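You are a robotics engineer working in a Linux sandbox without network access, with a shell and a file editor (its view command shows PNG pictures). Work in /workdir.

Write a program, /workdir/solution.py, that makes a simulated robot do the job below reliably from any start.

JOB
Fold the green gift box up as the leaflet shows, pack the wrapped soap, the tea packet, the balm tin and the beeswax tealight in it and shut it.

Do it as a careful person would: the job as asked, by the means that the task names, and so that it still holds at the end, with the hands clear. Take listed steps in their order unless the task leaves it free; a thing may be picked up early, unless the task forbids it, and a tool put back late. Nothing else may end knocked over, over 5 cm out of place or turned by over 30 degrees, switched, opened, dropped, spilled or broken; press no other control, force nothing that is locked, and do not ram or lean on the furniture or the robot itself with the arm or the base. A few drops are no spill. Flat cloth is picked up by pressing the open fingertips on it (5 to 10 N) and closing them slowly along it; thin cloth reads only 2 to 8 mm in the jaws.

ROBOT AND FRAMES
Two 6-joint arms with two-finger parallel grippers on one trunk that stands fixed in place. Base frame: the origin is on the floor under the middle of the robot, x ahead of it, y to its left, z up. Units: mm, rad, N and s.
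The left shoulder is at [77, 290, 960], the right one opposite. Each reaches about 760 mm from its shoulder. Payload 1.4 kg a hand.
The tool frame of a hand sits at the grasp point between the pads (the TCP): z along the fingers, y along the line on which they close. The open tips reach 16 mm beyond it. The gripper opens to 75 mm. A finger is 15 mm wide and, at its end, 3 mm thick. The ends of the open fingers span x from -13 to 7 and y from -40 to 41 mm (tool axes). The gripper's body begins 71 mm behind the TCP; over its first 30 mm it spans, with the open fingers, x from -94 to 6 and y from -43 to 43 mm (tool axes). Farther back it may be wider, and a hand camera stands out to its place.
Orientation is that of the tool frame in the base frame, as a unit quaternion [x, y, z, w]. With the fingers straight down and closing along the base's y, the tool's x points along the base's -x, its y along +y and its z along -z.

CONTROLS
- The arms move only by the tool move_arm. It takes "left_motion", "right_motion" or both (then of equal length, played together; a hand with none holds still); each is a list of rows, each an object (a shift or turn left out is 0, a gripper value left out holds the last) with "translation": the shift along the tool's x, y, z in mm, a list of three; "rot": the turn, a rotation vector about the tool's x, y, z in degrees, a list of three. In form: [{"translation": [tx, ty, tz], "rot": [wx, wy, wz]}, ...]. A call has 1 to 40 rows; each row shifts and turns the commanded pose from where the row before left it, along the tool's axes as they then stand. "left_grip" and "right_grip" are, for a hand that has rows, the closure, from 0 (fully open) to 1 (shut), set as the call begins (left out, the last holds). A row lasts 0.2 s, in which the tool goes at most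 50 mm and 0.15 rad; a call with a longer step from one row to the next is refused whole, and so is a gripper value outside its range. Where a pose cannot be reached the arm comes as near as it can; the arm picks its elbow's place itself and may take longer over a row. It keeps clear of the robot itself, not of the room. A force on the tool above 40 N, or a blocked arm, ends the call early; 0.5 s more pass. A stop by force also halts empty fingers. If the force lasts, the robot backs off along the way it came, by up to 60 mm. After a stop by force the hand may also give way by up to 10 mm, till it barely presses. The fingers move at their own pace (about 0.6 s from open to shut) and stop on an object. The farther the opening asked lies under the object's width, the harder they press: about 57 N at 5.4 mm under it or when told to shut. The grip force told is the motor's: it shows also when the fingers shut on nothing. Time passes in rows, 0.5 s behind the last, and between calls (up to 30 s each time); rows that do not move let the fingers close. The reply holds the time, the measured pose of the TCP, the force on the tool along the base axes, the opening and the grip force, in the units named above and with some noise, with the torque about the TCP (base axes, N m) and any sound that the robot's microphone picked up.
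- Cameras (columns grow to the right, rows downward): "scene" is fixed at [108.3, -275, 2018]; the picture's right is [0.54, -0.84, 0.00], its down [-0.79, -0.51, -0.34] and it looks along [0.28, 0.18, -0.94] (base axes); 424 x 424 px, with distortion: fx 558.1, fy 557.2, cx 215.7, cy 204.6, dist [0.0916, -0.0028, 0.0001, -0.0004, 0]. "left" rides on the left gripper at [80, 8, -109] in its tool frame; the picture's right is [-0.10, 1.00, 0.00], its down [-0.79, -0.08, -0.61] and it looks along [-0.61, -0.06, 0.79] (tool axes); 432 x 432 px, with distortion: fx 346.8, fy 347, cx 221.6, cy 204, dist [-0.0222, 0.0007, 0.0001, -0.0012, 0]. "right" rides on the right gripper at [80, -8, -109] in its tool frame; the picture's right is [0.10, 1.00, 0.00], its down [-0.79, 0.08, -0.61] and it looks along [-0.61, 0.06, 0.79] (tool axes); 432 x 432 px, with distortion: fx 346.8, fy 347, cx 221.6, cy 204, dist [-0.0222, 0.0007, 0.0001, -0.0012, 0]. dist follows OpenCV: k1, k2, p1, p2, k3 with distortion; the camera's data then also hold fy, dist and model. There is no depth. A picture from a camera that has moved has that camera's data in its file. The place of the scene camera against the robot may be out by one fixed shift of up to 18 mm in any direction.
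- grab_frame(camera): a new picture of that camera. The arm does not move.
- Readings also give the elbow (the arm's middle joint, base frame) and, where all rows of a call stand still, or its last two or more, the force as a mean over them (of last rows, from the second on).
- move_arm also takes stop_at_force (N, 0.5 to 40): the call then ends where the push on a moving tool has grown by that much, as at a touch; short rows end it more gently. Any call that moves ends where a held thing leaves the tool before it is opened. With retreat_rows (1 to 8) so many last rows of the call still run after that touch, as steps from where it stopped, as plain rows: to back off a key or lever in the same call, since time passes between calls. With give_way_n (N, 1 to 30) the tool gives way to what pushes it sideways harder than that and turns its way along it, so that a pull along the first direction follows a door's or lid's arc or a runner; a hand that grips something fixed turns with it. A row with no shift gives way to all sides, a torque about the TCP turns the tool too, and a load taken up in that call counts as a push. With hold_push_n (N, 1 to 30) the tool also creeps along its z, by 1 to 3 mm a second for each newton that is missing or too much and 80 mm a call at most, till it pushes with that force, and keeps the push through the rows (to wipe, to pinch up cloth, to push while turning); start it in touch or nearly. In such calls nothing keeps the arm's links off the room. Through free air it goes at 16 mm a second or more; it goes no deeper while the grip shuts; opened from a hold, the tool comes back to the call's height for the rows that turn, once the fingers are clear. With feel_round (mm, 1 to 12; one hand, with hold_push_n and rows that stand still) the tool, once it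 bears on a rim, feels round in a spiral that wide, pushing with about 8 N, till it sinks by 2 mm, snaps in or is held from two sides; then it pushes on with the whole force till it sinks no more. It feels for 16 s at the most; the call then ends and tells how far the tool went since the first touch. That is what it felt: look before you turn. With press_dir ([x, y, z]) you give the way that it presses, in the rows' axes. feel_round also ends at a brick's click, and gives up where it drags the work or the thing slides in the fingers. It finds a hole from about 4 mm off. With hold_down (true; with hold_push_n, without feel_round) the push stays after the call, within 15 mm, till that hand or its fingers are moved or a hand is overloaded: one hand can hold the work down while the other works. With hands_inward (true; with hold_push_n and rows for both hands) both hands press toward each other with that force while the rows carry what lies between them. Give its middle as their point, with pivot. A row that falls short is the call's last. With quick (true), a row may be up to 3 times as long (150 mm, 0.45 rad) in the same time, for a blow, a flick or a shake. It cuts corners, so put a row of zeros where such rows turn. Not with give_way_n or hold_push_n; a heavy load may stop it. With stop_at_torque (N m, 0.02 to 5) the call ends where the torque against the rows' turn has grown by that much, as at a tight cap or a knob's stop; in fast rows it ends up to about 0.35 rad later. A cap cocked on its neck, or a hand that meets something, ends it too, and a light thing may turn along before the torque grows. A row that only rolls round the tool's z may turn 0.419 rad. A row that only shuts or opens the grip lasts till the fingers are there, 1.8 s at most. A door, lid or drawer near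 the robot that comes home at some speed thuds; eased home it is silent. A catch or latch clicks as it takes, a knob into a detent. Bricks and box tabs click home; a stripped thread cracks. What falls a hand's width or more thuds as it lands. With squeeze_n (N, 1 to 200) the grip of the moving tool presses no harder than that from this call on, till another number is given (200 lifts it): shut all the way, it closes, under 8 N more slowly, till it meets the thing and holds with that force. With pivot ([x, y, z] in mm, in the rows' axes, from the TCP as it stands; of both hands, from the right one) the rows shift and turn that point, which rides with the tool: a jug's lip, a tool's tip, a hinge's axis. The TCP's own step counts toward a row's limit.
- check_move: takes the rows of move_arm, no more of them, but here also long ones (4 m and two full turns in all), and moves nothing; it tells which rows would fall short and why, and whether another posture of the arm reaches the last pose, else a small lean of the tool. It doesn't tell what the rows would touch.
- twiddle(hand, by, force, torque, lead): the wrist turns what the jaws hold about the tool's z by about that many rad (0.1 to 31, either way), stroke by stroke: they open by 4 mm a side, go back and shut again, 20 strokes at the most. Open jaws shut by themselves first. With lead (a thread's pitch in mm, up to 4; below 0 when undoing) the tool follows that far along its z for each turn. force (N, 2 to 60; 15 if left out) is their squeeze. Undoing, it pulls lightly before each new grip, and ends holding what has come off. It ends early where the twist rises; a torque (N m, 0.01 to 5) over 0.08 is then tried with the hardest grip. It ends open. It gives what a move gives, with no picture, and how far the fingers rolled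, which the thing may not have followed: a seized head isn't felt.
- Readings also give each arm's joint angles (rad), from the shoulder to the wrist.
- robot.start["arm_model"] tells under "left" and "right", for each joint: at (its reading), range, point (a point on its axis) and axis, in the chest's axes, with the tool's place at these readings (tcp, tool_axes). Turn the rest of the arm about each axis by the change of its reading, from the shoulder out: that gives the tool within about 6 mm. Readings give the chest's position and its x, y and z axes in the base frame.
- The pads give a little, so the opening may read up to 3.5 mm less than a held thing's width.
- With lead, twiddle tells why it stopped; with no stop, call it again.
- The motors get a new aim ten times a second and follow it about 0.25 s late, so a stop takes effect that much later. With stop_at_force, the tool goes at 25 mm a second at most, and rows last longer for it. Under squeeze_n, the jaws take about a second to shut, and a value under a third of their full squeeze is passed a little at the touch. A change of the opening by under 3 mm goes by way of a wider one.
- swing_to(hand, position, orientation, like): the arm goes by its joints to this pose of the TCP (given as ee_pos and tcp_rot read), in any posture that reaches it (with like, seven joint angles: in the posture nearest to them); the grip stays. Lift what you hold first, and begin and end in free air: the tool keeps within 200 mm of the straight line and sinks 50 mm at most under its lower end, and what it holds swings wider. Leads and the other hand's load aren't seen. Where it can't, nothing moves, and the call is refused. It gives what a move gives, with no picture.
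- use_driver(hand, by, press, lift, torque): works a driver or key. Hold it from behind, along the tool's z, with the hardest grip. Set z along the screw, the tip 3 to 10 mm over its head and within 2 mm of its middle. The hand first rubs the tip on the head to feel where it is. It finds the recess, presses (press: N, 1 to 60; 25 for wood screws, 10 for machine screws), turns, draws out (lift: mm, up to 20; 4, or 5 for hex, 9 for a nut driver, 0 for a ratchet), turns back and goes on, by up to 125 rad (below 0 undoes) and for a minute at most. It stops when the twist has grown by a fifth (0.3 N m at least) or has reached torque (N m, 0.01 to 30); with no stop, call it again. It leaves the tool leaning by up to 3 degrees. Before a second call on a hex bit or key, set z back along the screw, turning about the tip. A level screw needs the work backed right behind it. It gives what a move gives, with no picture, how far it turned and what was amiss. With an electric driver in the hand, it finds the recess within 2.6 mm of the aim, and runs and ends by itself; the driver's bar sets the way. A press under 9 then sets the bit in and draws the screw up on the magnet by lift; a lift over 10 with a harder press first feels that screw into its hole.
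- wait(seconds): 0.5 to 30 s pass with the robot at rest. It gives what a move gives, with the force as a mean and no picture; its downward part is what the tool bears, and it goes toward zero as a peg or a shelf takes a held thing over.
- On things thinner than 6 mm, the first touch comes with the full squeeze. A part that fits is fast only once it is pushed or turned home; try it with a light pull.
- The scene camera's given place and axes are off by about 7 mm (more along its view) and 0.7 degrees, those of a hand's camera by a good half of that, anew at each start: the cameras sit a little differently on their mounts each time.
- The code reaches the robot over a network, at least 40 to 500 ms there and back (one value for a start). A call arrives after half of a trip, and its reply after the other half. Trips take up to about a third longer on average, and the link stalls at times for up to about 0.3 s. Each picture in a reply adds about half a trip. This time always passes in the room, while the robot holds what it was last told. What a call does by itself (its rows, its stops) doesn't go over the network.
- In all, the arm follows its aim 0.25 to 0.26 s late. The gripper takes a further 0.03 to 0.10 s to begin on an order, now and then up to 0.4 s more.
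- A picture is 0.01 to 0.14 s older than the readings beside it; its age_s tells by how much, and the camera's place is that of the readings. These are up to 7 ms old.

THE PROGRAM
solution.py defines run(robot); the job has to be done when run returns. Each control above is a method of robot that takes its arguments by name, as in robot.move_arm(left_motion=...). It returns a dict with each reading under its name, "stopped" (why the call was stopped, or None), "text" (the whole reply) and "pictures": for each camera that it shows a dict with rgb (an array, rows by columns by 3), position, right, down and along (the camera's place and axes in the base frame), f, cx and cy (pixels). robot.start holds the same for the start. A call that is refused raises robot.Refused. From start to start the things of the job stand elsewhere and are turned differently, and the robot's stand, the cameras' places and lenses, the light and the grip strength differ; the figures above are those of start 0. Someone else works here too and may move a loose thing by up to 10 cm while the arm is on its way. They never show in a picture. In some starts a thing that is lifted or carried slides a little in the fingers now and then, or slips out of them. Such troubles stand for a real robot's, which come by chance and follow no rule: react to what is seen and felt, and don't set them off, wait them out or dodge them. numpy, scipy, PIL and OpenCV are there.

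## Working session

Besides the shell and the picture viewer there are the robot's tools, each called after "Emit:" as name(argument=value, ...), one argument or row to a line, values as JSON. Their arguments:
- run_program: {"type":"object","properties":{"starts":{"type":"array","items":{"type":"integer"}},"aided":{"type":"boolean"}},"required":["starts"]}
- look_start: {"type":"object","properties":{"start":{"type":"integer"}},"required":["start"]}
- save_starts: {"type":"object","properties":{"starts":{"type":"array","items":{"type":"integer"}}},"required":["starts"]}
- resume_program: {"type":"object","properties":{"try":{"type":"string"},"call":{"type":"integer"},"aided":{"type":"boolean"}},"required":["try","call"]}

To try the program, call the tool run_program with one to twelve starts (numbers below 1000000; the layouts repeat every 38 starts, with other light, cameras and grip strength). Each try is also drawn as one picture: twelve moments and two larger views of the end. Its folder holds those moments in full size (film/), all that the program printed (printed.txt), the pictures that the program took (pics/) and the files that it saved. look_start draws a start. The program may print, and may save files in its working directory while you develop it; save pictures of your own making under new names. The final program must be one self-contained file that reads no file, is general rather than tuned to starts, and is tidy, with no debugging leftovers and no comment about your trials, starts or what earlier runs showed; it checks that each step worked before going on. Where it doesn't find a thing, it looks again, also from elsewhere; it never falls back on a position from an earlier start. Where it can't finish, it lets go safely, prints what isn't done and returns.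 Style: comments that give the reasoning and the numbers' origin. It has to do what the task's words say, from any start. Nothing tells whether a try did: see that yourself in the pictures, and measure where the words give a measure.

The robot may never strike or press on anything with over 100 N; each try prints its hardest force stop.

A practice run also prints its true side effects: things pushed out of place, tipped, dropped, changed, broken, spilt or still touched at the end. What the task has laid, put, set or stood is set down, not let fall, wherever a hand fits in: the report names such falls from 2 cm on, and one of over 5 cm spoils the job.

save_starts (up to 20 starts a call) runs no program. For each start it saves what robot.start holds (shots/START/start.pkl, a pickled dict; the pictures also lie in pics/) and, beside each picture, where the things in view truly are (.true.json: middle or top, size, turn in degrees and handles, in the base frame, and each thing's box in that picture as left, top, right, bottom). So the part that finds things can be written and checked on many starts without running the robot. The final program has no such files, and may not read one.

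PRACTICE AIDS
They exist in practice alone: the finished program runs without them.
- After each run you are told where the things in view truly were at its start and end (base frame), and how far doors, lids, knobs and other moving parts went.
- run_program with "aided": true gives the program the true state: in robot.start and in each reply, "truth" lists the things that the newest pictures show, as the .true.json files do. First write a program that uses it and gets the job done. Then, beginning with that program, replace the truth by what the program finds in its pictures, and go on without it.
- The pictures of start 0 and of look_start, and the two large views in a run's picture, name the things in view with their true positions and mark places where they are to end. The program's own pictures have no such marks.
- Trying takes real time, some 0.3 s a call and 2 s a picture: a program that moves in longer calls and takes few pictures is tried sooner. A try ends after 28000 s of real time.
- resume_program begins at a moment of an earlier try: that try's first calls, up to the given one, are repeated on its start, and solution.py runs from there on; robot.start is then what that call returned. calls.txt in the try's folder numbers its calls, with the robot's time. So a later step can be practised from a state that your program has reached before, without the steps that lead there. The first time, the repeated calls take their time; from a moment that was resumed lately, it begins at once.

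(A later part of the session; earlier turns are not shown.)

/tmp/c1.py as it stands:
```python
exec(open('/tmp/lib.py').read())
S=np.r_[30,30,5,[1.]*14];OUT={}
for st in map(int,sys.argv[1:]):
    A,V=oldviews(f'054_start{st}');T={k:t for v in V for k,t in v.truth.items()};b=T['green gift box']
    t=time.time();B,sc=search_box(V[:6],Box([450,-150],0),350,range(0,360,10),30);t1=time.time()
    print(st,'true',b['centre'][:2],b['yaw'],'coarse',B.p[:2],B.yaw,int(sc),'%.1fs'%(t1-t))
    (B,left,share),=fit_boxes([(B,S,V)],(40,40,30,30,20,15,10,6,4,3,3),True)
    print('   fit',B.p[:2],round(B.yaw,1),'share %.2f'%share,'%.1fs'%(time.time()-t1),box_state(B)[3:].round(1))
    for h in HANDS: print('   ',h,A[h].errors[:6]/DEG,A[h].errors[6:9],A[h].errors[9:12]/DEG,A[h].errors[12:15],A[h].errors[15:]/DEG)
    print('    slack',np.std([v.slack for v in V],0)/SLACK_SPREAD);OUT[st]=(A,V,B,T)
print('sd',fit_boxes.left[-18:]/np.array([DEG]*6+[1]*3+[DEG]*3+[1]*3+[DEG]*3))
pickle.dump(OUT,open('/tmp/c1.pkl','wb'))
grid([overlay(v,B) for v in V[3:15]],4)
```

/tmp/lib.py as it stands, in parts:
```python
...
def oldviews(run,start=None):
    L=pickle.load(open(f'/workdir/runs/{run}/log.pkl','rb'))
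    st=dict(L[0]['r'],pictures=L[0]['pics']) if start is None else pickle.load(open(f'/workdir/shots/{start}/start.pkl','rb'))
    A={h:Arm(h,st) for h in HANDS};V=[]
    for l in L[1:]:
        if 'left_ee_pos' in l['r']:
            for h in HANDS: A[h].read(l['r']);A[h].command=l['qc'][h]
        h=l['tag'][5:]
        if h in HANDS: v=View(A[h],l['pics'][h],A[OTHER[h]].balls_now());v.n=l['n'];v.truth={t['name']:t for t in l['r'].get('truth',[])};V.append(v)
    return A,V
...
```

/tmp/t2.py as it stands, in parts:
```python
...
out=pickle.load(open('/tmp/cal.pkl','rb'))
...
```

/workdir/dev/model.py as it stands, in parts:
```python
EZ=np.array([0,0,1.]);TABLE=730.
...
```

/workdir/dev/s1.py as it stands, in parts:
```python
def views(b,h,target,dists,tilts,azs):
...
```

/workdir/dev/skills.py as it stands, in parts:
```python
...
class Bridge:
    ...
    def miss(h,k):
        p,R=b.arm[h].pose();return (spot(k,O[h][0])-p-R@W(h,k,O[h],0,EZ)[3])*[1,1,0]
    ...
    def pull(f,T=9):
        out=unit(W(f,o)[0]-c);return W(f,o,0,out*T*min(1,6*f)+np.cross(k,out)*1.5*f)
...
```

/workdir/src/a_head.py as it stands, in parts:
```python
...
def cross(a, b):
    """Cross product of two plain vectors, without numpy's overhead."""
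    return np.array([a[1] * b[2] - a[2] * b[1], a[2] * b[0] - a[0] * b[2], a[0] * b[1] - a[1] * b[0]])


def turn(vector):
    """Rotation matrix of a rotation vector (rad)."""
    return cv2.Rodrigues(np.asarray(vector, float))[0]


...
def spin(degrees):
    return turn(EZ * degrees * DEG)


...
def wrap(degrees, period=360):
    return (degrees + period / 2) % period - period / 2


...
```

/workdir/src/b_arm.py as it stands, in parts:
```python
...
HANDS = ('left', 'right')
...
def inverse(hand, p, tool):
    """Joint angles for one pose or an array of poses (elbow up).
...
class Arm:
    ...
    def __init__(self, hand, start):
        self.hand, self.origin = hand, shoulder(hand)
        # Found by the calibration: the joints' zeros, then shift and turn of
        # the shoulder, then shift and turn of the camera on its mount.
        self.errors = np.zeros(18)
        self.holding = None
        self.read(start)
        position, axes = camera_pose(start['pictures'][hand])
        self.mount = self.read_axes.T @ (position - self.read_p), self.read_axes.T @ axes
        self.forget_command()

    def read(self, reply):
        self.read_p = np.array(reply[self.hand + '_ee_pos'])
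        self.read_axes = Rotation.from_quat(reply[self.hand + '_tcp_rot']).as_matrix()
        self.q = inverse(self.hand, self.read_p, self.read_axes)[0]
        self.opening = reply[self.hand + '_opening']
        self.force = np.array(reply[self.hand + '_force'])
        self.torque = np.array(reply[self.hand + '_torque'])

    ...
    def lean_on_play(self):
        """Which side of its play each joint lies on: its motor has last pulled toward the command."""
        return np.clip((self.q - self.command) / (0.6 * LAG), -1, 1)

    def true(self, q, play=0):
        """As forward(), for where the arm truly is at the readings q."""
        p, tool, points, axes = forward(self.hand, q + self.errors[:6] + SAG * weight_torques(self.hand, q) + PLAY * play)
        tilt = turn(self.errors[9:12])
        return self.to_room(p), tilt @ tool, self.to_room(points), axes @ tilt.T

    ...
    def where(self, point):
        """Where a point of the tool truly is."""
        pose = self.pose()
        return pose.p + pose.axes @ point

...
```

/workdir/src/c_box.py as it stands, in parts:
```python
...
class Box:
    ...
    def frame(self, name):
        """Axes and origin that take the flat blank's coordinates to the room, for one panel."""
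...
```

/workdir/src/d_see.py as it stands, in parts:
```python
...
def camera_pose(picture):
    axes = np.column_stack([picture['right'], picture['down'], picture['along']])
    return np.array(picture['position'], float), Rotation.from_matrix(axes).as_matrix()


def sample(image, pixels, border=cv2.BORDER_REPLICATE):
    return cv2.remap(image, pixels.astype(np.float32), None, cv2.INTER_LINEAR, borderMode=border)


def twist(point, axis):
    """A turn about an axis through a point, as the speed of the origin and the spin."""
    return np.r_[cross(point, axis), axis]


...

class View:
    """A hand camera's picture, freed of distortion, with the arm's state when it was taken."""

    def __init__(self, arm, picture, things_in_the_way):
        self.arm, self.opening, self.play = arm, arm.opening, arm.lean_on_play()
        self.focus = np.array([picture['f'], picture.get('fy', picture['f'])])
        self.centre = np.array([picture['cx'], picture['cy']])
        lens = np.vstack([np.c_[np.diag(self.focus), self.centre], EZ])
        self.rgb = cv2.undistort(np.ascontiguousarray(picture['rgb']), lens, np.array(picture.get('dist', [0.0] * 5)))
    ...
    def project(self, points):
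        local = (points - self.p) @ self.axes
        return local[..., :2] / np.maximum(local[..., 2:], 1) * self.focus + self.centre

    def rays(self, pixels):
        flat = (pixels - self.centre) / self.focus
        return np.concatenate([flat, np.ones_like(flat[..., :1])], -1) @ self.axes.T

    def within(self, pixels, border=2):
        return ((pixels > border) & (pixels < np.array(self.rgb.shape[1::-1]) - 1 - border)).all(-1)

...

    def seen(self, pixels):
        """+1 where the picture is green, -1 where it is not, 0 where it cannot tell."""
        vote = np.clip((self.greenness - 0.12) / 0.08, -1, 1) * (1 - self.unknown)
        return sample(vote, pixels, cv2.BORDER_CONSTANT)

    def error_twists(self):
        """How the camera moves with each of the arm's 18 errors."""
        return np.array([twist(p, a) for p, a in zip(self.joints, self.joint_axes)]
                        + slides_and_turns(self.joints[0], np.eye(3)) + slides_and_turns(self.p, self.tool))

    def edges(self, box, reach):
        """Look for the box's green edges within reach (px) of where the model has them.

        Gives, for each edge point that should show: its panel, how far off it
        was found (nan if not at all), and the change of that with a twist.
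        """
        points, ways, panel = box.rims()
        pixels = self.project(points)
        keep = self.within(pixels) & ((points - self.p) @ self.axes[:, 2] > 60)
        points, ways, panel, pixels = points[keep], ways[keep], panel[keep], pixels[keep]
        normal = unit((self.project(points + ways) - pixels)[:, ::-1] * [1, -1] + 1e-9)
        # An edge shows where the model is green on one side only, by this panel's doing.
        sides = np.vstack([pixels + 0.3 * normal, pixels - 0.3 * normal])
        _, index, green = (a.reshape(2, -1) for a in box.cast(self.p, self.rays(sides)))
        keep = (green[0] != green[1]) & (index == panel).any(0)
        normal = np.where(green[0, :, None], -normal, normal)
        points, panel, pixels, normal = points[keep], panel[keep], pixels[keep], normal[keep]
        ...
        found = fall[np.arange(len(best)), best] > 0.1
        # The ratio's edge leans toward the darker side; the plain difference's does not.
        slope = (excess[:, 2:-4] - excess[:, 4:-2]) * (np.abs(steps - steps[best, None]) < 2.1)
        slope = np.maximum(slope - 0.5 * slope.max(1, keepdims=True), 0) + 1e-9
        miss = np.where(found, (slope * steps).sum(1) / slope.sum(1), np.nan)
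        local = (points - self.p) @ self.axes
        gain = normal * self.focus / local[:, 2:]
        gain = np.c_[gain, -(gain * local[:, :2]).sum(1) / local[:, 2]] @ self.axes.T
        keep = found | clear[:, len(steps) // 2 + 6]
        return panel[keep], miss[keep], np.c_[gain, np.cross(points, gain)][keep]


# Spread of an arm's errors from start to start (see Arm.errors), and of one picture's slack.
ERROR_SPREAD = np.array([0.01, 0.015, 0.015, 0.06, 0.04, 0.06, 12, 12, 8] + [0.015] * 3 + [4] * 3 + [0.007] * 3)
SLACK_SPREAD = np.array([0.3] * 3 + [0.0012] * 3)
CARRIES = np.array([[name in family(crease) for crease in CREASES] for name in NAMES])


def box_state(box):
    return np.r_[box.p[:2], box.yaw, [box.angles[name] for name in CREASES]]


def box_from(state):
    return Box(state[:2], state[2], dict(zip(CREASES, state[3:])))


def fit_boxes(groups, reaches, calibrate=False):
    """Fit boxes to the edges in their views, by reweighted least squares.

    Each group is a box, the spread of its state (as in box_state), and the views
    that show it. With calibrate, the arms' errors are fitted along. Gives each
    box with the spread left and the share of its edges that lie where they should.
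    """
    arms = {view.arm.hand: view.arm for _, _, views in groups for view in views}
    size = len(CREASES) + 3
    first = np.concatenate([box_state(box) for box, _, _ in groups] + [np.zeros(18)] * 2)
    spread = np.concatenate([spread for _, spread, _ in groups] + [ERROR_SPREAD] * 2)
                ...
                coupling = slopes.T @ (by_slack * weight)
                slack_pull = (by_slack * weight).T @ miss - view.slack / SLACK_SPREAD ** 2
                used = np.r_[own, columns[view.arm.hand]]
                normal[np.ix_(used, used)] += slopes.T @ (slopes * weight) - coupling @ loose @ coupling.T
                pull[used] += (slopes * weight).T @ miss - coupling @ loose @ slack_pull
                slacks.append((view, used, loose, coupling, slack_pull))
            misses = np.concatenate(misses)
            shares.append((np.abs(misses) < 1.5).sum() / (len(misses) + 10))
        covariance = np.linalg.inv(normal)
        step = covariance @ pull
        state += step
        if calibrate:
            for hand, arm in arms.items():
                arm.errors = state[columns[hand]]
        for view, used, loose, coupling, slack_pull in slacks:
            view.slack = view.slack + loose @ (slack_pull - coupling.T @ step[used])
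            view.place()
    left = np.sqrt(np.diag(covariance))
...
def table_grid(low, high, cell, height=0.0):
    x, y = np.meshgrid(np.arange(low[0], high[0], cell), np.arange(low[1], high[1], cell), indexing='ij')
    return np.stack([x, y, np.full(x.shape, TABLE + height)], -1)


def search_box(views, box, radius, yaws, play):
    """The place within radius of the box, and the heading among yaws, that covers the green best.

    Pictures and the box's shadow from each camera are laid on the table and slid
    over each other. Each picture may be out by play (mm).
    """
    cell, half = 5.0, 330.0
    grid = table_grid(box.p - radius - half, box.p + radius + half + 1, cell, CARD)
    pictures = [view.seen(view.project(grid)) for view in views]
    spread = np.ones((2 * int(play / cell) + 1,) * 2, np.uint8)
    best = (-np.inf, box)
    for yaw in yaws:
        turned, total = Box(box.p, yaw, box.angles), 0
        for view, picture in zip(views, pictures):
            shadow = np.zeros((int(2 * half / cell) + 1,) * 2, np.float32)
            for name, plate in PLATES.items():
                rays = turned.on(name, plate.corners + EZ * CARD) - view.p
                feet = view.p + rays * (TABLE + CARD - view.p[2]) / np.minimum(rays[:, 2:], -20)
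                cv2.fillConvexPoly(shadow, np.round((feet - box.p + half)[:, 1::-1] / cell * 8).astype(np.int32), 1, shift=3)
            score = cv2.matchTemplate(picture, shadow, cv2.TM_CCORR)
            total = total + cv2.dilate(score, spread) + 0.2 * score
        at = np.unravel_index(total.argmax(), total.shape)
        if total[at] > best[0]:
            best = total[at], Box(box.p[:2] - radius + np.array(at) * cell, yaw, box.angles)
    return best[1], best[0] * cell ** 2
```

View /tmp/m.png

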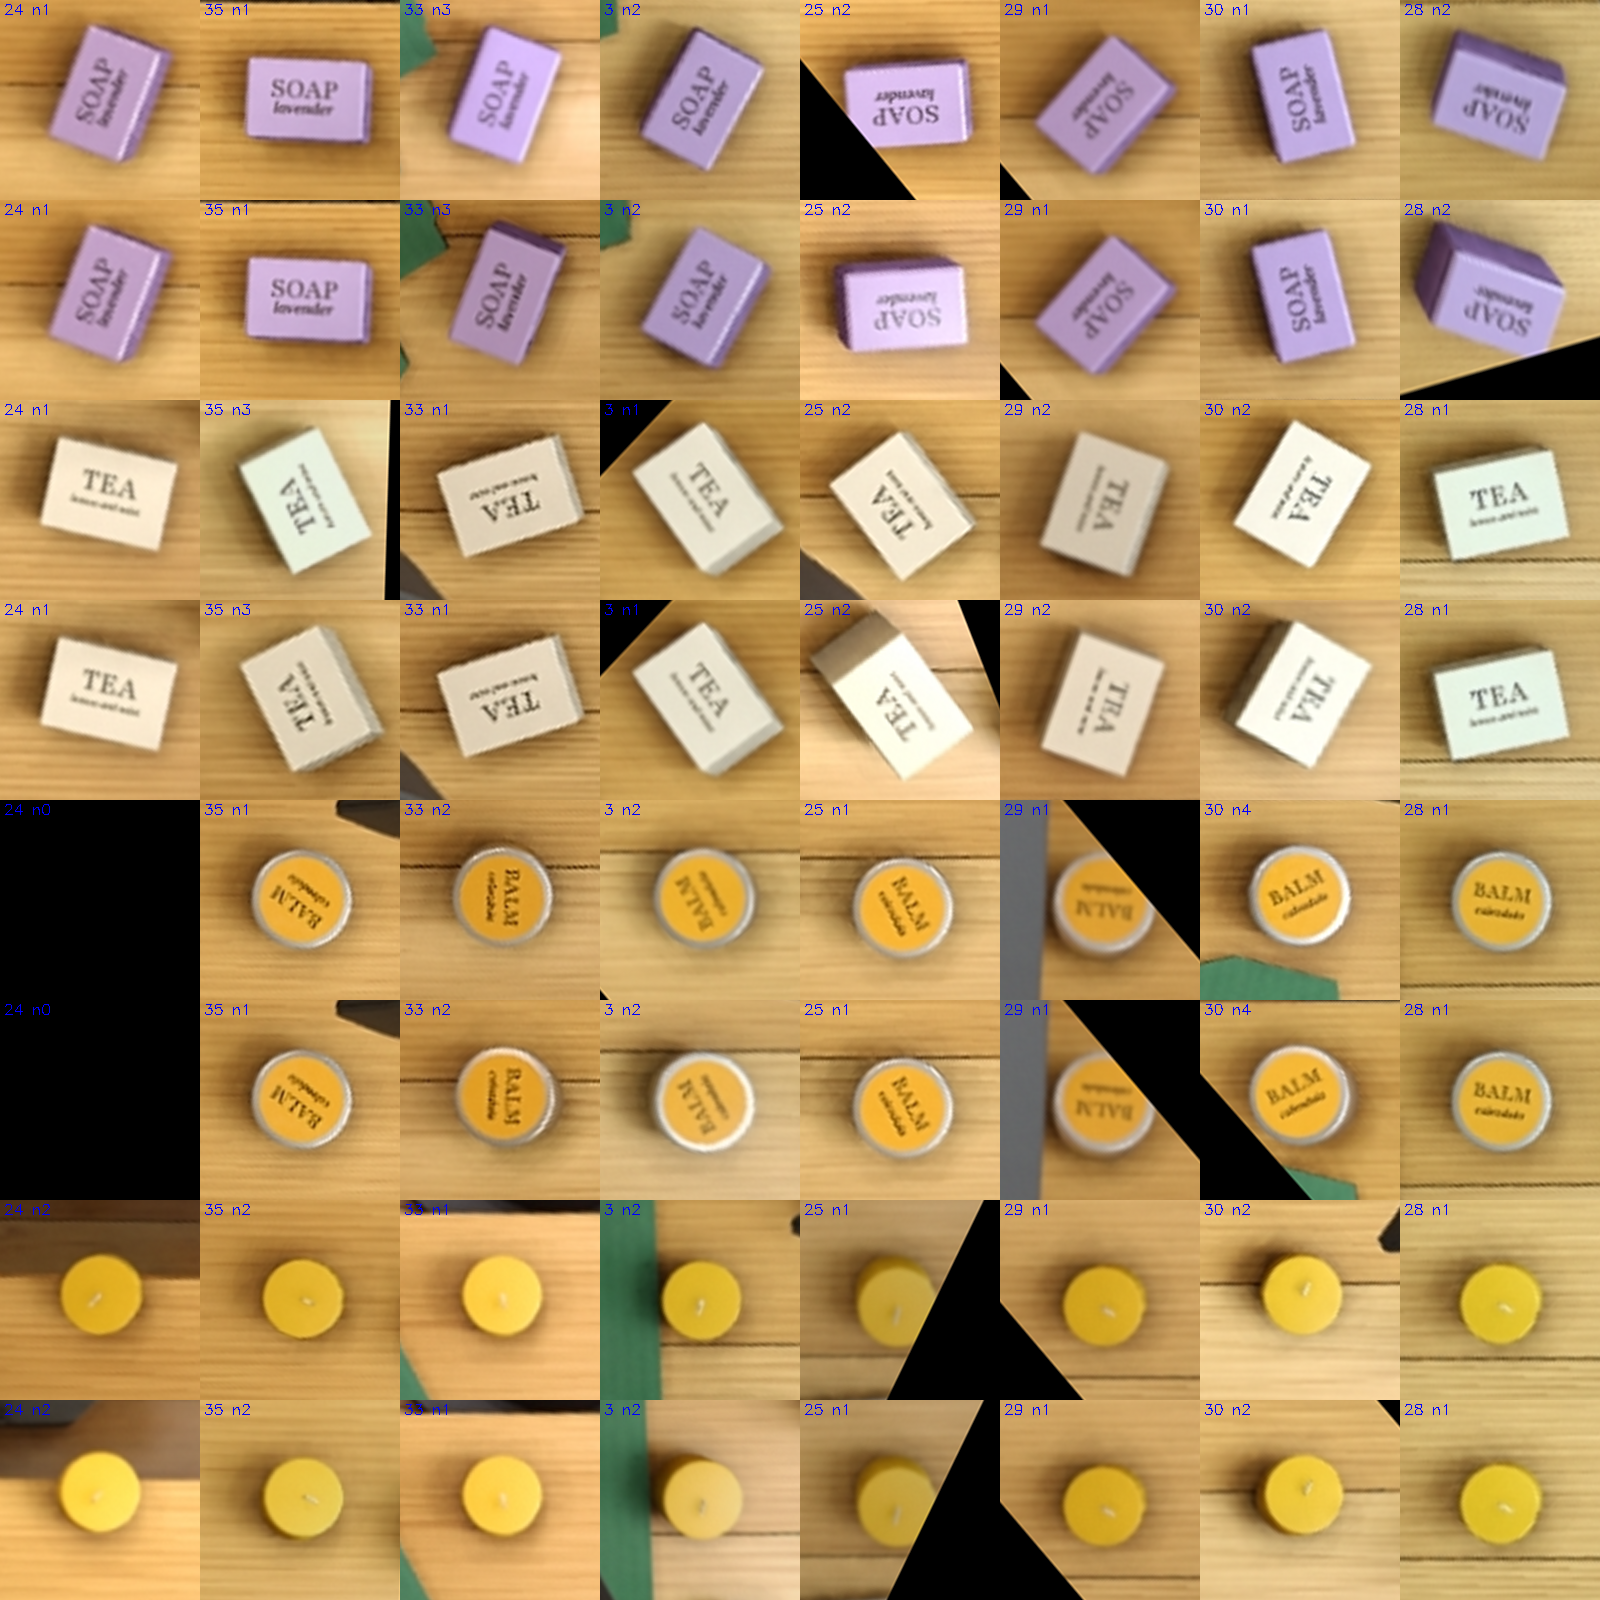

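```bash
cd /workdir; python3 - <<'E'
s=open('src/d_see.py').read()
old=s[s.index("class View:"):s.index("    def seen(self, pixels):")]
new='''class Camera:
    """A hand camera: its lens, and its seat on the hand."""

    def __init__(self, arm, picture):
        self.arm = arm
        self.focus = np.array([picture['f'], picture.get('fy', picture['f'])])
        self.centre = np.array([picture['cx'], picture['cy']])
        self.size = np.array(picture['rgb'].shape[1::-1])
        position, axes = camera_pose(picture)
        self.given = arm.read_axes.T @ (position - arm.read_p), arm.read_axes.T @ axes

    def seat(self, slack=0):
        """The camera's true place and axes in the tool frame."""
        errors = self.arm.errors[12:] + slack
        return self.given[0] + errors[:3], turn(errors[3:]) @ self.given[1]

    def pixels(self, local):
        return local[..., :2] / np.maximum(local[..., 2:], 1) * self.focus + self.centre

    def within(self, pixels):
        return ((pixels > 2) & (pixels < self.size - 3)).all(-1)

    def hand_mask(self, opening):
        """Pixels that the camera's own hand may cover."""
        place, axes = self.seat()
        mask = np.zeros(self.size[::-1], np.uint8)
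        solids = [list(product((-80, 8), (-55, 55), (-58, -75)))]
        # A finger's corners as x, thickness and z; it is straight on the camera's side.
        for k, part in product((1, -1), ([(6, 3, 16), (-4, 3, 16), (6, 7, -14), (-30, 7, -14)],
                                         [(6, 7, -14), (-30, 7, -14), (8, 26, -60), (-70, 26, -60)])):
            solids.append([(x, k * (opening / 2 + y), z) for x, thick, z in part for y in (0, thick)])
        for solid in solids:
            cv2.fillConvexPoly(mask, cv2.convexHull(self.pixels((solid - place) @ axes).astype(np.int32)), 1)
        rim = 13 if self.arm.errors.any() else 41  # wide until the camera's seat is known
        return cv2.dilate(mask, cv2.getStructuringElement(cv2.MORPH_ELLIPSE, (rim, rim)))


class View:
    """A picture, freed of distortion, with the arm's state when it was taken."""

    def __init__(self, camera, picture, in_the_way):
        self.camera, self.arm, self.in_the_way = camera, camera.arm, in_the_way
        self.opening, self.play = self.arm.opening, self.arm.lean_on_play()
        lens = np.vstack([np.c_[np.diag(camera.focus), camera.centre], EZ])
        rgb = cv2.undistort(np.ascontiguousarray(picture['rgb']), lens, np.array(picture.get('dist', [0.0] * 5)))
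        self.rgb = rgb.astype(np.float32)
        position, axes = camera_pose(picture)
        tool = axes @ camera.given[1].T
        self.q = inverse(self.arm.hand, position - tool @ camera.given[0], tool)[0]
        self.slack = np.zeros(6)  # what the calibration leaves unexplained in this one picture
        # Green over red is about +0.3 on the card, 0 on the robot and -0.2 on wood, in sun or shade.
        red, green = self.rgb[..., 0], self.rgb[..., 1]
        self.excess = green - red
        self.greenness = cv2.GaussianBlur(self.excess / (green + red + 20), (0, 0), 0.6)
        self.place()
        self.mask()

    def place(self):
        """Set the camera's pose from the calibration as it now stands."""
        self.tool_p, self.tool, self.joints, self.joint_axes = self.arm.true(self.q, self.play)
        place, axes = self.camera.seat(self.slack)
        self.p, self.axes = self.tool_p + self.tool @ place, self.tool @ axes

    def mask(self, gifts=()):
        """Mark what the robot hides, and where it or a gift may stand in front of the card."""
        self.hidden = self.camera.hand_mask(self.opening)
        for ball in self.in_the_way:
            depth = (ball[:3] - self.p) @ self.axes[:, 2]
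            if depth > ball[3] + 20:
                size = (ball[3] * 1.3 + 12) * self.camera.focus[0] / depth
                cv2.circle(self.hidden, self.project(ball[:3]).astype(int).tolist(), int(size), 1, -1)
        covered = self.hidden.copy()
        for gift in gifts:
            corners = gift.corners(5)
            if ((corners - self.p) @ self.axes[:, 2]).min() > 20:
                cv2.fillConvexPoly(covered, cv2.convexHull(self.project(corners).astype(np.int32)), 1)
        self.covered = covered.astype(np.float32)
        self.unknown = self.covered * (self.greenness < 0.14)

    def project(self, points):
        return self.camera.pixels((points - self.p) @ self.axes)

    def rays(self, pixels):
        flat = (pixels - self.camera.centre) / self.camera.focus
        return np.concatenate([flat, np.ones_like(flat[..., :1])], -1) @ self.axes.T

    def feet(self, points, height=0.0):
        """Where the lines of sight through points meet a level plane."""
        rays = points - self.p
        return self.p + rays * (TABLE + height - self.p[2]) / np.minimum(rays[..., 2:], -1e-3)

    def shows(self, pixels):
        return (sample(self.hidden, pixels) == 0) & self.camera.within(pixels)

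    def gains(self, points, normals):
        """How far points move along directions in the picture (px) with a twist."""
        local = (points - self.p) @ self.axes
        gain = normals * self.camera.focus / local[:, 2:]
        gain = np.c_[gain, -(gain * local[:, :2]).sum(1) / local[:, 2]] @ self.axes.T
        return np.c_[gain, np.cross(points, gain)]

'''
s=s.replace(old,new).replace("self.within(","self.camera.within(").replace("    def camera.within","    def within")
s=s.replace('''        local = (points - self.p) @ self.axes
        gain = normal * self.focus / local[:, 2:]
        gain = np.c_[gain, -(gain * local[:, :2]).sum(1) / local[:, 2]] @ self.axes.T
        keep = found | clear[:, len(steps) // 2 + 6]
        return panel[keep], miss[keep], np.c_[gain, np.cross(points, gain)][keep]
''','''        keep = found | clear[:, len(steps) // 2 + 6]
        return panel[keep], miss[keep], self.gains(points, normal)[keep]


def fingertips(views):
    """Where the open fingertips are in the pictures of one camera, as pairs of tool point and pixel.

    In the mean of pictures from several sides only the hand stays sharp and dark.
    """
    view, cell, found = views[0], 0.25, []
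    mean = np.mean([other.rgb[..., 1] for other in views], 0)
    for k in (1, -1):
        z, y = np.mgrid[0:28:cell, 28:52:cell]
        plane = np.stack([np.full(z.shape, 5.8), k * y, z], -1)  # the fingers' straight side
        patch = sample(mean, view.project(view.tool_p + plane @ view.tool.T))
        finger, ground = np.percentile(patch[:24], 15), np.median(patch[-24:])
        labels = ndimage.label(patch < 0.4 * finger + 0.6 * ground)[0]
        dark = labels == np.bincount(labels[0], minlength=2)[1:].argmax() + 1
        end = np.nonzero(dark.any(1))[0].max(initial=0)
        if ground > finger + 30 and 30 < end < 100:
            outer = np.nonzero(dark[end - 12])[0].max()
            pixel = view.project(view.tool_p + view.tool @ plane[end, outer])
            found.append((view, np.array([5.8, k * TIP_OUTER, 16]), pixel))
    return found


TIP_OUTER = 40.0  # the outside of an open finger, 3 mm from its end
''')
s=s.replace("def fit_boxes(groups, reaches, calibrate=False):","def fit_boxes(groups, reaches, calibrate=False, tips=()):")
s=s.replace('''        covariance = np.linalg.inv(normal)
''','''        for view, point, pixel in tips:
            point = view.tool_p + view.tool @ point
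            slopes = -view.gains(np.array([point, point]), np.eye(2)) @ view.error_twists()[12:].T
            used = columns[view.arm.hand][12:]
            normal[np.ix_(used, used)] += slopes.T @ slopes  # found to about a pixel
            pull[used] += slopes.T @ (pixel - view.project(point))
        covariance = np.linalg.inv(normal)
''')
s=s.replace('''                rays = turned.on(name, plate.corners + EZ * CARD) - view.p
                feet = view.p + rays * (TABLE + CARD - view.p[2]) / np.minimum(rays[:, 2:], -20)
                cv2.fillConvexPoly(shadow, np.round((feet - box.p + half)[:, 1::-1] / cell * 8).astype(np.int32), 1, shift=3)
''','''                paint(shadow, (view.feet(turned.on(name, plate.corners + EZ * CARD), CARD) - box.p + half) / cell, 1)
''').replace('''def search_box(''','''def paint(image, cells, value):
    """Fill the hull of points that are given as row and column."""
    hull = cv2.convexHull(np.round(np.clip(cells[:, 1::-1], -2000, 2000) * 16).astype(np.int32))
    cv2.fillConvexPoly(image, hull, value, shift=4)


def search_box(''')
open('src/d_see.py','w').write(s)
s=open('src/b_arm.py').read()
s=s.replace('''        position, axes = camera_pose(start['pictures'][hand])
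        self.mount = self.read_axes.T @ (position - self.read_p), self.read_axes.T @ axes
''','');open('src/b_arm.py','w').write(s)
s=open('/tmp/lib.py').read()
s=s.replace("V=[]\n","V=[];C={h:Camera(A[h],st['pictures'][h]) for h in HANDS}\n").replace("View(A[h],","View(C[h],");open('/tmp/lib.py','w').write(s)
s=open('/tmp/c1.py').read()
s=s.replace("    print('   fit'","""    for v in V: v.mask()
    tips=[t for h in HANDS for t in fingertips([v for v in V if v.arm.hand==h][3:])]
    def onplane(v,px):
        r=v.rays(px)@v.tool;o=(v.p-v.tool_p)@v.tool;return (o+r*(5.8-o[0])/r[0])[1:]
    TP+=[onplane(v,px) for v,p,px in tips];print('   tips',*TP[-len(tips):])
    (B,left,share),=fit_boxes([(B,S,V)],(4,3,3),True,tips)
    print('   fit'""").replace("OUT={}","OUT={};TP=[]")+"\nprint(np.abs(TP).mean(0),np.abs(TP).std(0))"
open('/tmp/c1.py','w').write(s)
E
cat > src/e_room.py <<'E'
# ---------------------------------------------------------------- the gifts and the table

# Half length, half width, radius of the corners, height, and the colour that marks it.
GIFT_SHAPES = {
    'soap': (30, 20, 2, 18, 'purple'),
    'tea packet': (30, 22, 1, 18, 'pale'),
    'balm tin': (25, 25, 25, 18, 'pale'),
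    'tealight': (19.5, 19.5, 19.5, 16, 'yellow'),
}
TIN_LABEL = 21.3  # radius of the orange label inside the tin's bare rim


class Gift:
    """A gift where it lies: the middle of its underside, and the heading of its length."""

    def __init__(self, name, p, yaw=0.0):
        self.name, self.p, self.yaw, self.axes = name, np.array(p, float), yaw, spin(yaw)
        length, width, self.corner, self.height, self.colour = GIFT_SHAPES[name]
        self.half, self.round = np.array([length, width]), self.corner == length

    def corners(self, grown=0.0):
        """Points around the underside, then around the top."""
        angles = np.arange(7.5, 360, 15)
        ways = np.c_[cos(angles), sin(angles)]
        outline = np.c_[np.sign(ways) * (self.half - self.corner) + ways * (self.corner + grown), 0 * angles]
        return self.p + np.vstack([outline, outline + EZ * self.height]) @ self.axes.T

    def side_distance(self, points):
        beyond = np.abs((points - self.p) @ self.axes[:, :2]) - self.half + self.corner
        return np.linalg.norm(np.maximum(beyond, 0), axis=-1) - self.corner

    def distance(self, points):
        side, above = self.side_distance(points), points[..., 2] - self.p[2] - self.height
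        return np.where(above > 0, np.hypot(np.maximum(side, 0), above), side)


def colour_shares(view):
    """Brightness, and the shares of blue and of green in it."""
    rgb = cv2.GaussianBlur(view.rgb, (0, 0), 0.7)
    total = rgb.sum(-1)
    return total, rgb[..., 2] / (total + 10), rgb[..., 1] / (total + 10)


def ramp(value, none, full):
    return np.clip((value - none) / (full - none), 0, 1).astype(np.float32)


def gift_colours(view):
    """How purple, pale and yellow each pixel is. Blue's share is 0.2 on wood, 0.3 on white, 0.1 on wax."""
    total, blue, green = colour_shares(view)
    lit = ramp(total, 130, 220) * ramp(view.greenness, 0.12, 0.05)
    purple = ramp(green, 0.315, 0.295) * ramp(blue, 0.28, 0.33) * ramp(total, 80, 140)
    return {'purple': purple, 'pale': ramp(blue, 0.22, 0.29) * lit * (1 - purple), 'yellow': ramp(blue, 0.19, 0.12) * lit}


def gift_pattern(gift, view, cell, exact):
    """Weights by colour that give 1 on a perfect match: its colour within its outline, none just outside."""
    half = int(60 / cell)
    level = gift.p[2] - TABLE + gift.height * (1 if exact else 0.6)

    def area(grown, part=slice(None)):
        points = view.feet(gift.corners(grown)[part], level) if exact else gift.corners(grown)
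        fine = np.zeros((4 * (2 * half + 1),) * 2, np.float32)
        paint(fine, ((points - gift.p) / cell + half) * 4 + 1.5, 1)
        return cv2.resize(fine, None, fx=0.25, fy=0.25, interpolation=cv2.INTER_AREA)

    body, core = area(0), area(-7, slice(24, None))
    around = area(5) - body
    inside = body - 0.7 * core  # print covers the middle, and the rim tells the place
    inside, around = inside / inside.sum(), around / around.sum()
    if gift.name == 'balm tin':
        label = area(TIN_LABEL - gift.corner, slice(24, None))
        rim, label = (body - label) / (body - label).sum(), label / label.sum()
        return {'yellow': 0.6 * (label - rim), 'pale': 0.6 * (rim - 0.5 * around - 0.5 * label)}
    pattern = {gift.colour: inside - around}
    if gift.name == 'tealight':
        pattern['pale'] = -0.7 * around  # which tells it from the tin's label
    return pattern


def match_gift(gift, views, colours, low, high, cell, yaws, exact):
    """Best place in an area and heading among yaws, with its match and how much of it was in view."""
    level = gift.p[2] - TABLE + gift.height * (1 if exact else 0.6)
    border = int(60 / cell) * cell
    grid = table_grid(low - border, high + border + cell / 2, cell, level)
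    layers = []
    for view, colour in zip(views, colours):
        pixels = view.project(grid)
        shown = view.shows(pixels).astype(np.float32)
        if shown.any():
            layers.append((view, shown, {name: sample(image, pixels) * shown for name, image in colour.items()}))
    best = (0.0, gift, 0.0)
    for yaw in yaws if layers else ():
        total, weight = 0, 0
        for view, shown, colour in layers:
            pattern = gift_pattern(Gift(gift.name, gift.p, yaw), view, cell, exact)
            extent = sum(np.abs(kernel) for kernel in pattern.values())
            share = ramp(cv2.matchTemplate(shown, extent / extent.sum(), cv2.TM_CCORR), 0.6, 1)
            total = total + share * sum(cv2.matchTemplate(colour[name], kernel, cv2.TM_CCORR) for name, kernel in pattern.items())
            weight = weight + share
        score = total / (weight + 0.15)
        at = np.unravel_index(score.argmax(), score.shape)
        if score[at] > best[0]:
            best = score[at], Gift(gift.name, [*(low[:2] + np.array(at) * cell), gift.p[2]], yaw), weight[at]
    return best


def find_gift(name, views, low, high, floor=0.0):
    """Search an area for a gift that lies at the height floor; None if it does not show."""
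    colours = [gift_colours(view) for view in views]
    gift = Gift(name, [0, 0, TABLE + floor])
    steps = [0] if gift.round else np.arange(-3, 4)
    score, gift, _ = match_gift(gift, views, colours, np.array(low[:2], float), np.array(high[:2], float), 3.0,
                                [0] if gift.round else range(0, 180, 15), False)
    rough = score  #DBG
    for reach, cell, step in ((9, 1.5, 5), (3, 1.0, 1.5)) if score > 0.1 else ():
        score, gift, _ = match_gift(gift, views, colours, gift.p[:2] - reach, gift.p[:2] + reach, cell,
                                    gift.yaw + step * np.array(steps), True)
    find_gift.score = rough, score, _  #DBG
    return gift if score > 0.35 else None


class Room:
    """The table's edges, and the height of whatever else stands on it."""

    CELL = 10.0
    LOW, HIGH = np.array([100.0, -700.0, TABLE]), np.array([1000.0, 800.0])
    EASEL, EASEL_SLOPE = 280.0, 2.2  # the leaflet's stand: its height, and its rise per mm behind its foot

    def __init__(self):
        self.near = self.right = None
        self.grid = table_grid(self.LOW, self.HIGH, self.CELL)
        # Until they are seen, reckon with low things near by and the easel's height farther off.
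        self.set_heights(np.where(self.grid[..., 0] > 490, self.EASEL, 90))

    def set_heights(self, heights):
        self.heights = heights
        free = np.arange(0, 420, self.CELL) >= heights[..., None]
        self.field = (ndimage.distance_transform_edt(free) - 0.5) * self.CELL

    def distance(self, points):
        cells = np.moveaxis((points - self.LOW) / self.CELL, -1, 0)
        return ndimage.map_coordinates(self.field, cells, order=1, mode='nearest')

    def inside(self, points):
        """How far points lie within the table's near edge and right end."""
        return np.minimum(points[..., 0] - self.near, points[..., 1] - self.right)

    def find_edges(self, views):
        """The top is more yellow than the floor; its edges run along the base's axes."""
        cell, low = 4.0, np.array([100.0, -700.0])
        grid = table_grid(low, (750, 300), cell)
        steps = [[], []]
        for view in views:
            pixels = view.project(grid)
            red, green, blue = np.moveaxis(sample(view.rgb, pixels), -1, 0)
            yellow = np.where(view.shows(pixels) & (sample(view.greenness, pixels) < 0.05), green - blue, np.nan)
            for axis in (0, 1):
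                steps[axis].append(np.clip(np.roll(yellow, -2, axis) - np.roll(yellow, 2, axis), -20, 20))
        edges = []
        for axis in (0, 1):
            step = np.array(steps[axis])
            rise = np.nansum(step, (0, 2 - axis)) / (np.isfinite(step).sum((0, 2 - axis)) + 150)
            rise = ndimage.uniform_filter1d(rise, 4)[:100]
            edges.append(low[axis] + (rise.argmax() - 0.5) * cell)
            self.rise = getattr(self, 'rise', []) + [rise]  #DBG
        self.near, self.right = edges

    def find_clutter(self, views, gifts):
        """Carve away the space through which some picture sees bare wood, the card or a gift."""
        self.find_edges(views)
        bare = []
        for view in views:
            view.mask(gifts)
            total, blue, green = colour_shares(view)
            pixels = view.project(self.grid)
            wood = view.shows(pixels) & (self.inside(self.grid) > 0) & (np.abs(sample(blue, pixels) - 0.2) < 0.06)
            usual = [np.median(sample(image, pixels)[wood]) if wood.sum() > 20 else 1.0 for image in (total, blue)]
            is_wood = (total > 0.55 * usual[0]) & (np.abs(blue - usual[1]) < 0.05) & (green < 0.39)
            bare.append(is_wood | (view.covered > 0))
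        return bare

E
python3 /tmp/c1.py 24 35 33 3 25 29 30 28 | grep -v "left\|right\|slack\|true"
cat > /tmp/c8.py <<'E'
exec(open('/tmp/lib.py').read())
OUT=pickle.load(open('/tmp/c1.pkl','rb'));TN={'soap':'wrapped soap','tealight':'beeswax tealight'}
for st,(A,V,B,T) in OUT.items():
    R=Room();R.find_edges(V);t=time.time();b=T['green gift box'];out=[]
    for name in GIFT_SHAPES:
        tt=T[TN.get(name,name)];c=B.p+spin(B.yaw-b['yaw'])@(np.array(tt['centre'])-b['centre'])
        g=find_gift(name,V,(R.near,R.right),(760,560))
        out.append('%s %s %s %s'%(name[:5],np.round(find_gift.score,2),g and (g.p-c)[:2].round(1),'' if not g or g.round else round(wrap(g.yaw-tt['yaw']-B.yaw+b['yaw'],180))))
    second=lambda r:r[np.abs(np.arange(100)-r.argmax())>6].max()
    print(st,R.near,R.right,np.round([[r.max(),second(r)] for r in R.rise]).ravel(),'%.1fs'%(time.time()-t),' | '.join(out))
E
python3 /tmp/c8.py
```

```text
   tips [40.5  16.75] [-40.   16.5] [40.5  14.25] [-41.25  14.5 ]
   fit [ 523.99 -355.44] 20.1 share 0.81 4.4s [-0.8  0.3  0.5 -0.5  0.6  0.5 -0.6 -0.7 -0.   0.1  0.3  0.1  0.1  0.3]
   tips [39.5 17.5] [-42.   17.5] [40.5  17.25] [-42.25  17.25]
   fit [ 438.48 -359.53] 20.1 share 0.84 4.4s [-0.2  0.3  0.6 -0.1  0.3  0.4 -0.1 -0.   0.7  0.9  0.4  0.4  0.2  0.6]
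   tips [41.25 15.25] [-39.5   15.25] [41. 15.] [-40.75  14.25]
   fit [ 476.72 -284.09] 208.5 share 0.87 4.3s [-0.3  0.5  0.4  0.3 -0.1  0.2  0.3  0.2 -0.4 -0.6  0.6  0.7  0.1  0.2]
   tips [40.25 14.25] [-40.25  14.25] [40.75 15.  ] [-41.25  14.  ]
   fit [ 342.29 -241.27] 2.4 share 0.86 4.2s [ 0.   0.2  0.3 -0.3  0.7  1.   0.1  0.3  0.7  0.7  0.5  0.3 -0.1  0. ]
   tips [41.   20.75] [-43.    20.25] [40.5  16.75] [-42.25  15.5 ]
   fit [ 538.3  -206.44] 28.8 share 0.78 4.4s [-0.6  0.1  0.3 -0.6  1.1  0.1 -0.2 -0.9  0.  -0.1  0.5  0.7  0.4  0.1]
   tips [40. 15.] [-42.5  15.5] [42.   16.25] [-41.    16.25]
   fit [ 341.74 -172.94] 36.3 share 0.77 4.3s [-0.1  0.1  0.3 -0.2  0.7  0.3 -0.3  0.2  0.5  0.6  0.7  0.5 -0.1 -0.6]
   tips [40.5  18.25] [-43.25  18.75] [42.  16.5] [-41.5  18. ]
   fit [459.39 -70.01] 346.1 share 0.91 4.5s [-0.1  0.4  0.5 -0.   0.3 -0.1  0.5  0.   0.8  0.5  0.6  0.6  0.1  0.3]
   tips [39.25 12.75] [-40.75  13.5 ] [40.75 16.  ] [-41.25  17.  ]
   fit [ 434.59 -261.92] 335.6 share 0.86 4.1s [ 0.   0.1  0.2 -0.1  0.3  0.5  0.4 -0.2  0.5 -0.1  0.6  0.3  0.7  0.2]
sd [0.52 0.38 0.3  0.2  0.08 0.31 8.78 8.2  1.51 0.19 0.27 0.66 0.47 0.56 0.67 0.09 0.07 0.28]
[41.03 16.12] [0.97 1.83]
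24 358.0 -546.0 [12.  3. 14.  1.] 5.3s soap [0.59 0.68 2.04] [-2.4  0.8] 1 | tea p [0.65 0.72 1.  ] [-2.7  3.3] 1 | balm  [0.38 0.42 0.58] [-1.9  3.7]  | teali [0.36 0.35 0.5 ] [292.4 110.4] 
35 242.0 -550.0 [13.  5. 13.  1.] 5.8s soap [0.68 0.72 1.  ] [-1.1  1.4] -1 | tea p [0.56 0.72 3.  ] [0.2 2.4] 0 | balm  [0.62 0.71 1.  ] [-1.1  0.5]  | teali [0.48 0.48 1.  ] [17.2 88.7] 
33 310.0 -542.0 [12.  4. 13.  1.] 5.8s soap [0.65 0.75 2.68] [-2.5  2.2] 0 | tea p [0.59 0.72 1.  ] [-1.4  4.1] -1 | balm  [0.51 0.59 2.25] [-0.8  1.5]  | teali [0.44 0.45 2.2 ] [114.7 136.1] 
3 206.0 -490.0 [11.  3. 12.  0.] 6.4s soap [0.64 0.73 2.54] [-0.2  0.7] 0 | tea p [0.47 0.77 1.  ] [-2.4  1.7] 0 | balm  [0.52 0.61 2.  ] [0.5 3. ]  | teali [0.34 0.33 2.03] None 
25 390.0 -486.0 [12.  4.  8.  0.] 5.4s soap [0.6  0.7  2.46] [3.2 1.2] -1 | tea p [0.43 0.52 2.  ] [2.9 0.4] 1 | balm  [0.63 0.72 1.  ] [3.8 0.6]  | teali [0.47 0.49 1.  ] [-89.7 203.7] 
29 210.0 -390.0 [ 8.  3. 12.  0.] 6.1s soap [0.64 0.72 1.59] [1.5 1.4] 0 | tea p [0.59 0.75 2.  ] [2.2 2.4] 0 | balm  [0.47 0.5  0.78] [0.4 3.2]  | teali [0.4  0.31 0.65] None 
30 298.0 -338.0 [12.  4. 11.  0.] 6.1s soap [0.66 0.75 1.  ] [-2.4  1.4] -1 | tea p [0.6  0.64 1.92] [-3.9  1.6] 0 | balm  [0.6  0.72 4.24] [-2.6 -0.8]  | teali [0.53 0.53 2.  ] [-3.8  1. ] 
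28 298.0 -490.0 [12.  5. 12.  0.] 5.8s soap [0.43 0.73 1.74] [ 4.4 -0.2] 0 | tea p [0.51 0.67 1.12] [3.  2.6] 0 | balm  [0.66 0.76 1.  ] [1.2 0.8]  | teali [0.49 0.59 1.  ] [ 1. -2.] 
```

```bash
cd /workdir; python3 - <<'E'
s=open('src/d_see.py').read()
s=s.replace("TIP_OUTER = 40.0  # the outside of an open finger, 3 mm from its end\n","").replace("k * TIP_OUTER","k * 41").replace("        if ground > finger + 30 and 30 < end < 100:\n","        if ground > finger + 30 and 30 < end < 100:\n            # 3 mm from its end, a finger's outside is 41 mm from the middle.\n").replace("    return found\n\n\n\n","    return found\n\n\n")
open('src/d_see.py','w').write(s)
s=open('src/e_room.py').read()
a=s.index("def gift_colours");b=s.index("class Room")
s=s[:a]+'''def gift_colours(view):
    """How purple, pale and yellow each pixel is.

    Blue's share is 0.2 on wood and 0.3 on white; green's lies 0.15 above it on
    wood and 0.3 on the wax and the tin's label. Glare shifts both, hence the wide ramps.
    """
    total, blue, green = colour_shares(view)
    lit = ramp(total, 130, 220) * ramp(view.greenness, 0.12, 0.05)
    purple = ramp(green, 0.315, 0.295) * ramp(blue, 0.28, 0.33) * ramp(total, 80, 140)
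    return np.dstack([purple, ramp(blue, 0.21, 0.3) * lit * (1 - purple), ramp(green - blue, 0.08, 0.3) * lit])


def gift_pattern(gift, cell, level, view=None):
    """Weights by colour that give 1 on a perfect match: its colour within its outline, none just outside."""
    half = int(60 / cell)

    def area(grown, part=slice(None)):
        points = view.feet(gift.corners(grown)[part], level) if view else gift.corners(grown)
        fine = np.zeros((4 * (2 * half + 1),) * 2, np.float32)
        paint(fine, ((points - gift.p) / cell + half) * 4 + 1.5, 1)
        return cv2.resize(fine, None, fx=0.25, fy=0.25, interpolation=cv2.INTER_AREA)

    def even(weights):
        return weights / weights.sum()

    body, top = area(0), slice(24, None)
    around = even(area(5) - body)
    pattern = np.zeros(body.shape + (3,), np.float32)
    if gift.name == 'balm tin':
        label = area(TIN_LABEL - gift.corner, top)
        pattern[..., YELLOW] = 0.6 * (even(label) - even(body - label))
        pattern[..., PALE] = 0.6 * (even(body - label) - around / 2 - even(label) / 2)
    else:
        # Print covers the middle, and it is the rim that tells the place.
        pattern[..., gift.colour] = even(body - 0.7 * area(-7, top)) - around
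    if gift.name == 'tealight':
        pattern[..., PALE] = -around  # the tin's label is as yellow, but has a pale rim
    return pattern


def match_gift(gift, views, low, high, cell, yaws, others):
    """Best match, and the gift at its place within an area and its heading among yaws.

    On coarse cells the views are merged; on fine ones each has its own outline, sides and all.
    """
    fine = cell < 2
    level = gift.p[2] - TABLE + gift.height * (1 if fine else 0.6)
    half = int(60 / cell)
    grid = table_grid(low - half * cell, high + (half + 0.5) * cell, cell, level)
    layers = []
    for view, colours in views:
        pixels = view.project(grid)
        shown = view.shows(pixels).astype(np.float32)
        if shown[half:-half, half:-half].any():
            layers.append((view, shown, sample(colours, pixels) * shown[..., None]))
    if layers and not fine:
        count = sum(shown for _, shown, _ in layers)
        layers = [(None, np.minimum(count, 1), sum(layer[2] for layer in layers) / np.maximum(count, 1)[..., None])]
    places = grid[half:-half, half:-half]
    free = np.all([other.side_distance(places) > 5 for other in others], 0)
    best = 0.0, gift
    for yaw in yaws if layers else ():
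        total, weight = 0, 0
        for view, shown, colours in layers:
            pattern = gift_pattern(Gift(gift.name, gift.p, yaw), cell, level, view)
            extent = np.abs(pattern).sum(-1)
            share = ramp(cv2.matchTemplate(shown, extent / extent.sum(), cv2.TM_CCORR), 0.6, 1)
            total, weight = total + share * cv2.matchTemplate(colours, pattern, cv2.TM_CCORR), weight + share
        score = total / (weight + 0.15) * free
        at = np.unravel_index(score.argmax(), score.shape)
        if score[at] > best[0]:
            best = score[at], Gift(gift.name, [*places[at][:2], gift.p[2]], yaw)
    return best


def find_gift(name, views, low, high, others=(), floor=0.0):
    """Search an area for a gift that lies at the height floor; None if it does not show."""
    views = [(view, gift_colours(view)) for view in views]
    gift = Gift(name, [0, 0, TABLE + floor])
    others = [other for other in others if other.name != name]
    steps = np.arange(1) if gift.round else np.arange(-3, 4)
    score, gift = match_gift(gift, views, np.array(low[:2], float), np.array(high[:2], float), 3.0,
                             [0] if gift.round else range(0, 180, 15), others)
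    rough = score  #DBG
    for reach, cell, step in ((9, 1.5, 5), (3, 1.0, 1.5)) if score > 0.1 else ():
        score, gift = match_gift(gift, views, gift.p[:2] - reach, gift.p[:2] + reach, cell, gift.yaw + step * steps, others)
    find_gift.score = rough, score  #DBG
    return gift if score > 0.28 else None


'''+s[b:]
s=s.replace("'purple'),","PURPLE),").replace("'pale'),","PALE),").replace("'yellow'),","YELLOW),").replace("# Half length","PURPLE, PALE, YELLOW = range(3)\n# Half length")
a=s.index("    def find_clutter")
s=s[:a]+'''    def find_clutter(self, views, gifts):
        """Carve away the space through which some picture sees bare wood, the card or a gift."""
        on_table = self.inside(self.grid) > 10
        bare = []
        for view in views:
            view.mask(gifts)
            total, blue, green = colour_shares(view)
            pixels = view.project(self.grid)
            wood = view.shows(pixels) & on_table & (np.abs(sample(blue, pixels) - 0.2) < 0.06)
            usual = [np.median(sample(image, pixels)[wood]) if wood.sum() > 20 else 1.0 for image in (total, blue)]
            is_wood = (total > 0.55 * usual[0]) & (np.abs(blue - usual[1]) < 0.05) & (green < 0.39)
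            other = cv2.morphologyEx((~is_wood & (view.covered == 0)).astype(np.uint8), cv2.MORPH_CLOSE, np.ones((3, 3)))
            bare.append(cv2.blur(1.0 - other.astype(np.float32), (5, 5)))
        return bare

'''
open('src/e_room.py','w').write(s)
s=open('/tmp/c8.py').read()
s=s.replace("out=[]","out=[];F=[]").replace("(760,560))","(760,560),F);s1=find_gift.score;find_gift(name,V,(R.near,R.right),(760,560),F+[g] if 0 else F+([Gift('x' if 0 else [n for n in GIFT_SHAPES if n!=name][0],g.p)] if g else []));s2=find_gift.score;F+=[g]*bool(g)").replace("np.round(find_gift.score,2)","np.round([*s1,*s2],2)")
s+="    OUT[st]=(A,V,B,T,F,R)\npickle.dump(OUT,open('/tmp/c8.pkl','wb'))"
open('/tmp/c8.py','w').write(s)
E
python3 /tmp/c1.py 24 35 33 3 25 29 30 28 >/dev/null; python3 /tmp/c8.py
cat > /tmp/c9.py <<'E'
exec(open('/tmp/lib.py').read())
OUT=pickle.load(open('/tmp/c8.pkl','rb'));ims=[];bs=[]
for st in (24,35,33,3):
    A,V,B,T,F,R=OUT[st];b=R.find_clutter(V,F)
    ims.append(V[2].rgb.astype(np.uint8));bs.append(np.dstack([(b[2]*255).astype(np.uint8)]*3))
grid(ims+bs,4)
E
python3 /tmp/c9.py
```

```text
24 358.0 -546.0 [12.  3. 14.  1.] 7.3s soap [0.58 0.68 0.13 0.13] [-2.5  1. ] 1 | tea p [0.56 0.65 0.27 0.28] [-2.   2.5] 1 | balm  [0.37 0.37 0.19 0.22] [-0.9  2.8]  | teali [0.28 0.34 0.13 0.16] [-4.7 -0.7] 
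35 242.0 -546.0 [13.  5. 14.  1.] 7.5s soap [0.67 0.72 0.26 0.3 ] [-0.3  0.4] 0 | tea p [0.46 0.65 0.42 0.46] [0.6 1.6] 0 | balm  [0.41 0.62 0.16 0.17] [-0.6  0.4]  | teali [0.22 0.26 0.22 0.26] None 
33 310.0 -542.0 [12.  4. 13.  1.] 7.1s soap [0.62 0.75 0.14 0.14] [-1.9  2.5] 0 | tea p [0.51 0.67 0.41 0.48] [-0.7  3.8] 0 | balm  [0.38 0.51 0.15 0.16] [-0.7  0.9]  | teali [0.21 0.24 0.21 0.24] None 
3 206.0 -490.0 [11.  3. 12.  0.] 7.7s soap [0.58 0.72 0.11 0.11] [-0.6  0.4] 0 | tea p [0.51 0.75 0.33 0.28] [-2.2  1.2] 0 | balm  [0.41 0.55 0.19 0.23] [-0.4  2.6]  | teali [0.26 0.3  0.11 0.1 ] [-0.7 -0.1] 
25 390.0 -486.0 [12.  4.  8.  0.] 6.7s soap [0.56 0.69 0.23 0.24] [3.  1.1] -1 | tea p [0.39 0.5  0.37 0.36] [3.8 1.2] 0 | balm  [0.53 0.62 0.13 0.19] [3.6 0.4]  | teali [0.21 0.36 0.1  0.1 ] [ 2.5 -2. ] 
29 206.0 -390.0 [ 8.  3. 12.  0.] 7.3s soap [0.54 0.72 0.11 0.13] [1.9 1.4] 0 | tea p [0.5  0.66 0.28 0.29] [2.5 1.4] 0 | balm  [0.45 0.41 0.23 0.27] [-0.1  1.7]  | teali [0.35 0.41 0.14 0.17] [2.2 0.3] 
30 298.0 -338.0 [13.  4. 11.  0.] 6.7s soap [0.52 0.75 0.12 0.15] [-1.7  1.6] 1 | tea p [0.56 0.63 0.28 0.41] [-3.2  1.3] 0 | balm  [0.37 0.65 0.25 0.28] [-2.3 -0.6]  | teali [0.35 0.38 0.09 0.09] [-4.   2.2] 
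28 298.0 -490.0 [12.  5. 12.  0.] 6.7s soap [0.39 0.73 0.15 0.25] [ 4.8 -0.9] 0 | tea p [0.49 0.63 0.38 0.38] [2.9 2.1] 0 | balm  [0.43 0.68 0.24 0.27] [0.6 0.2]  | teali [0.35 0.4  0.09 0.09] [ 1.9 -2.1] 
```

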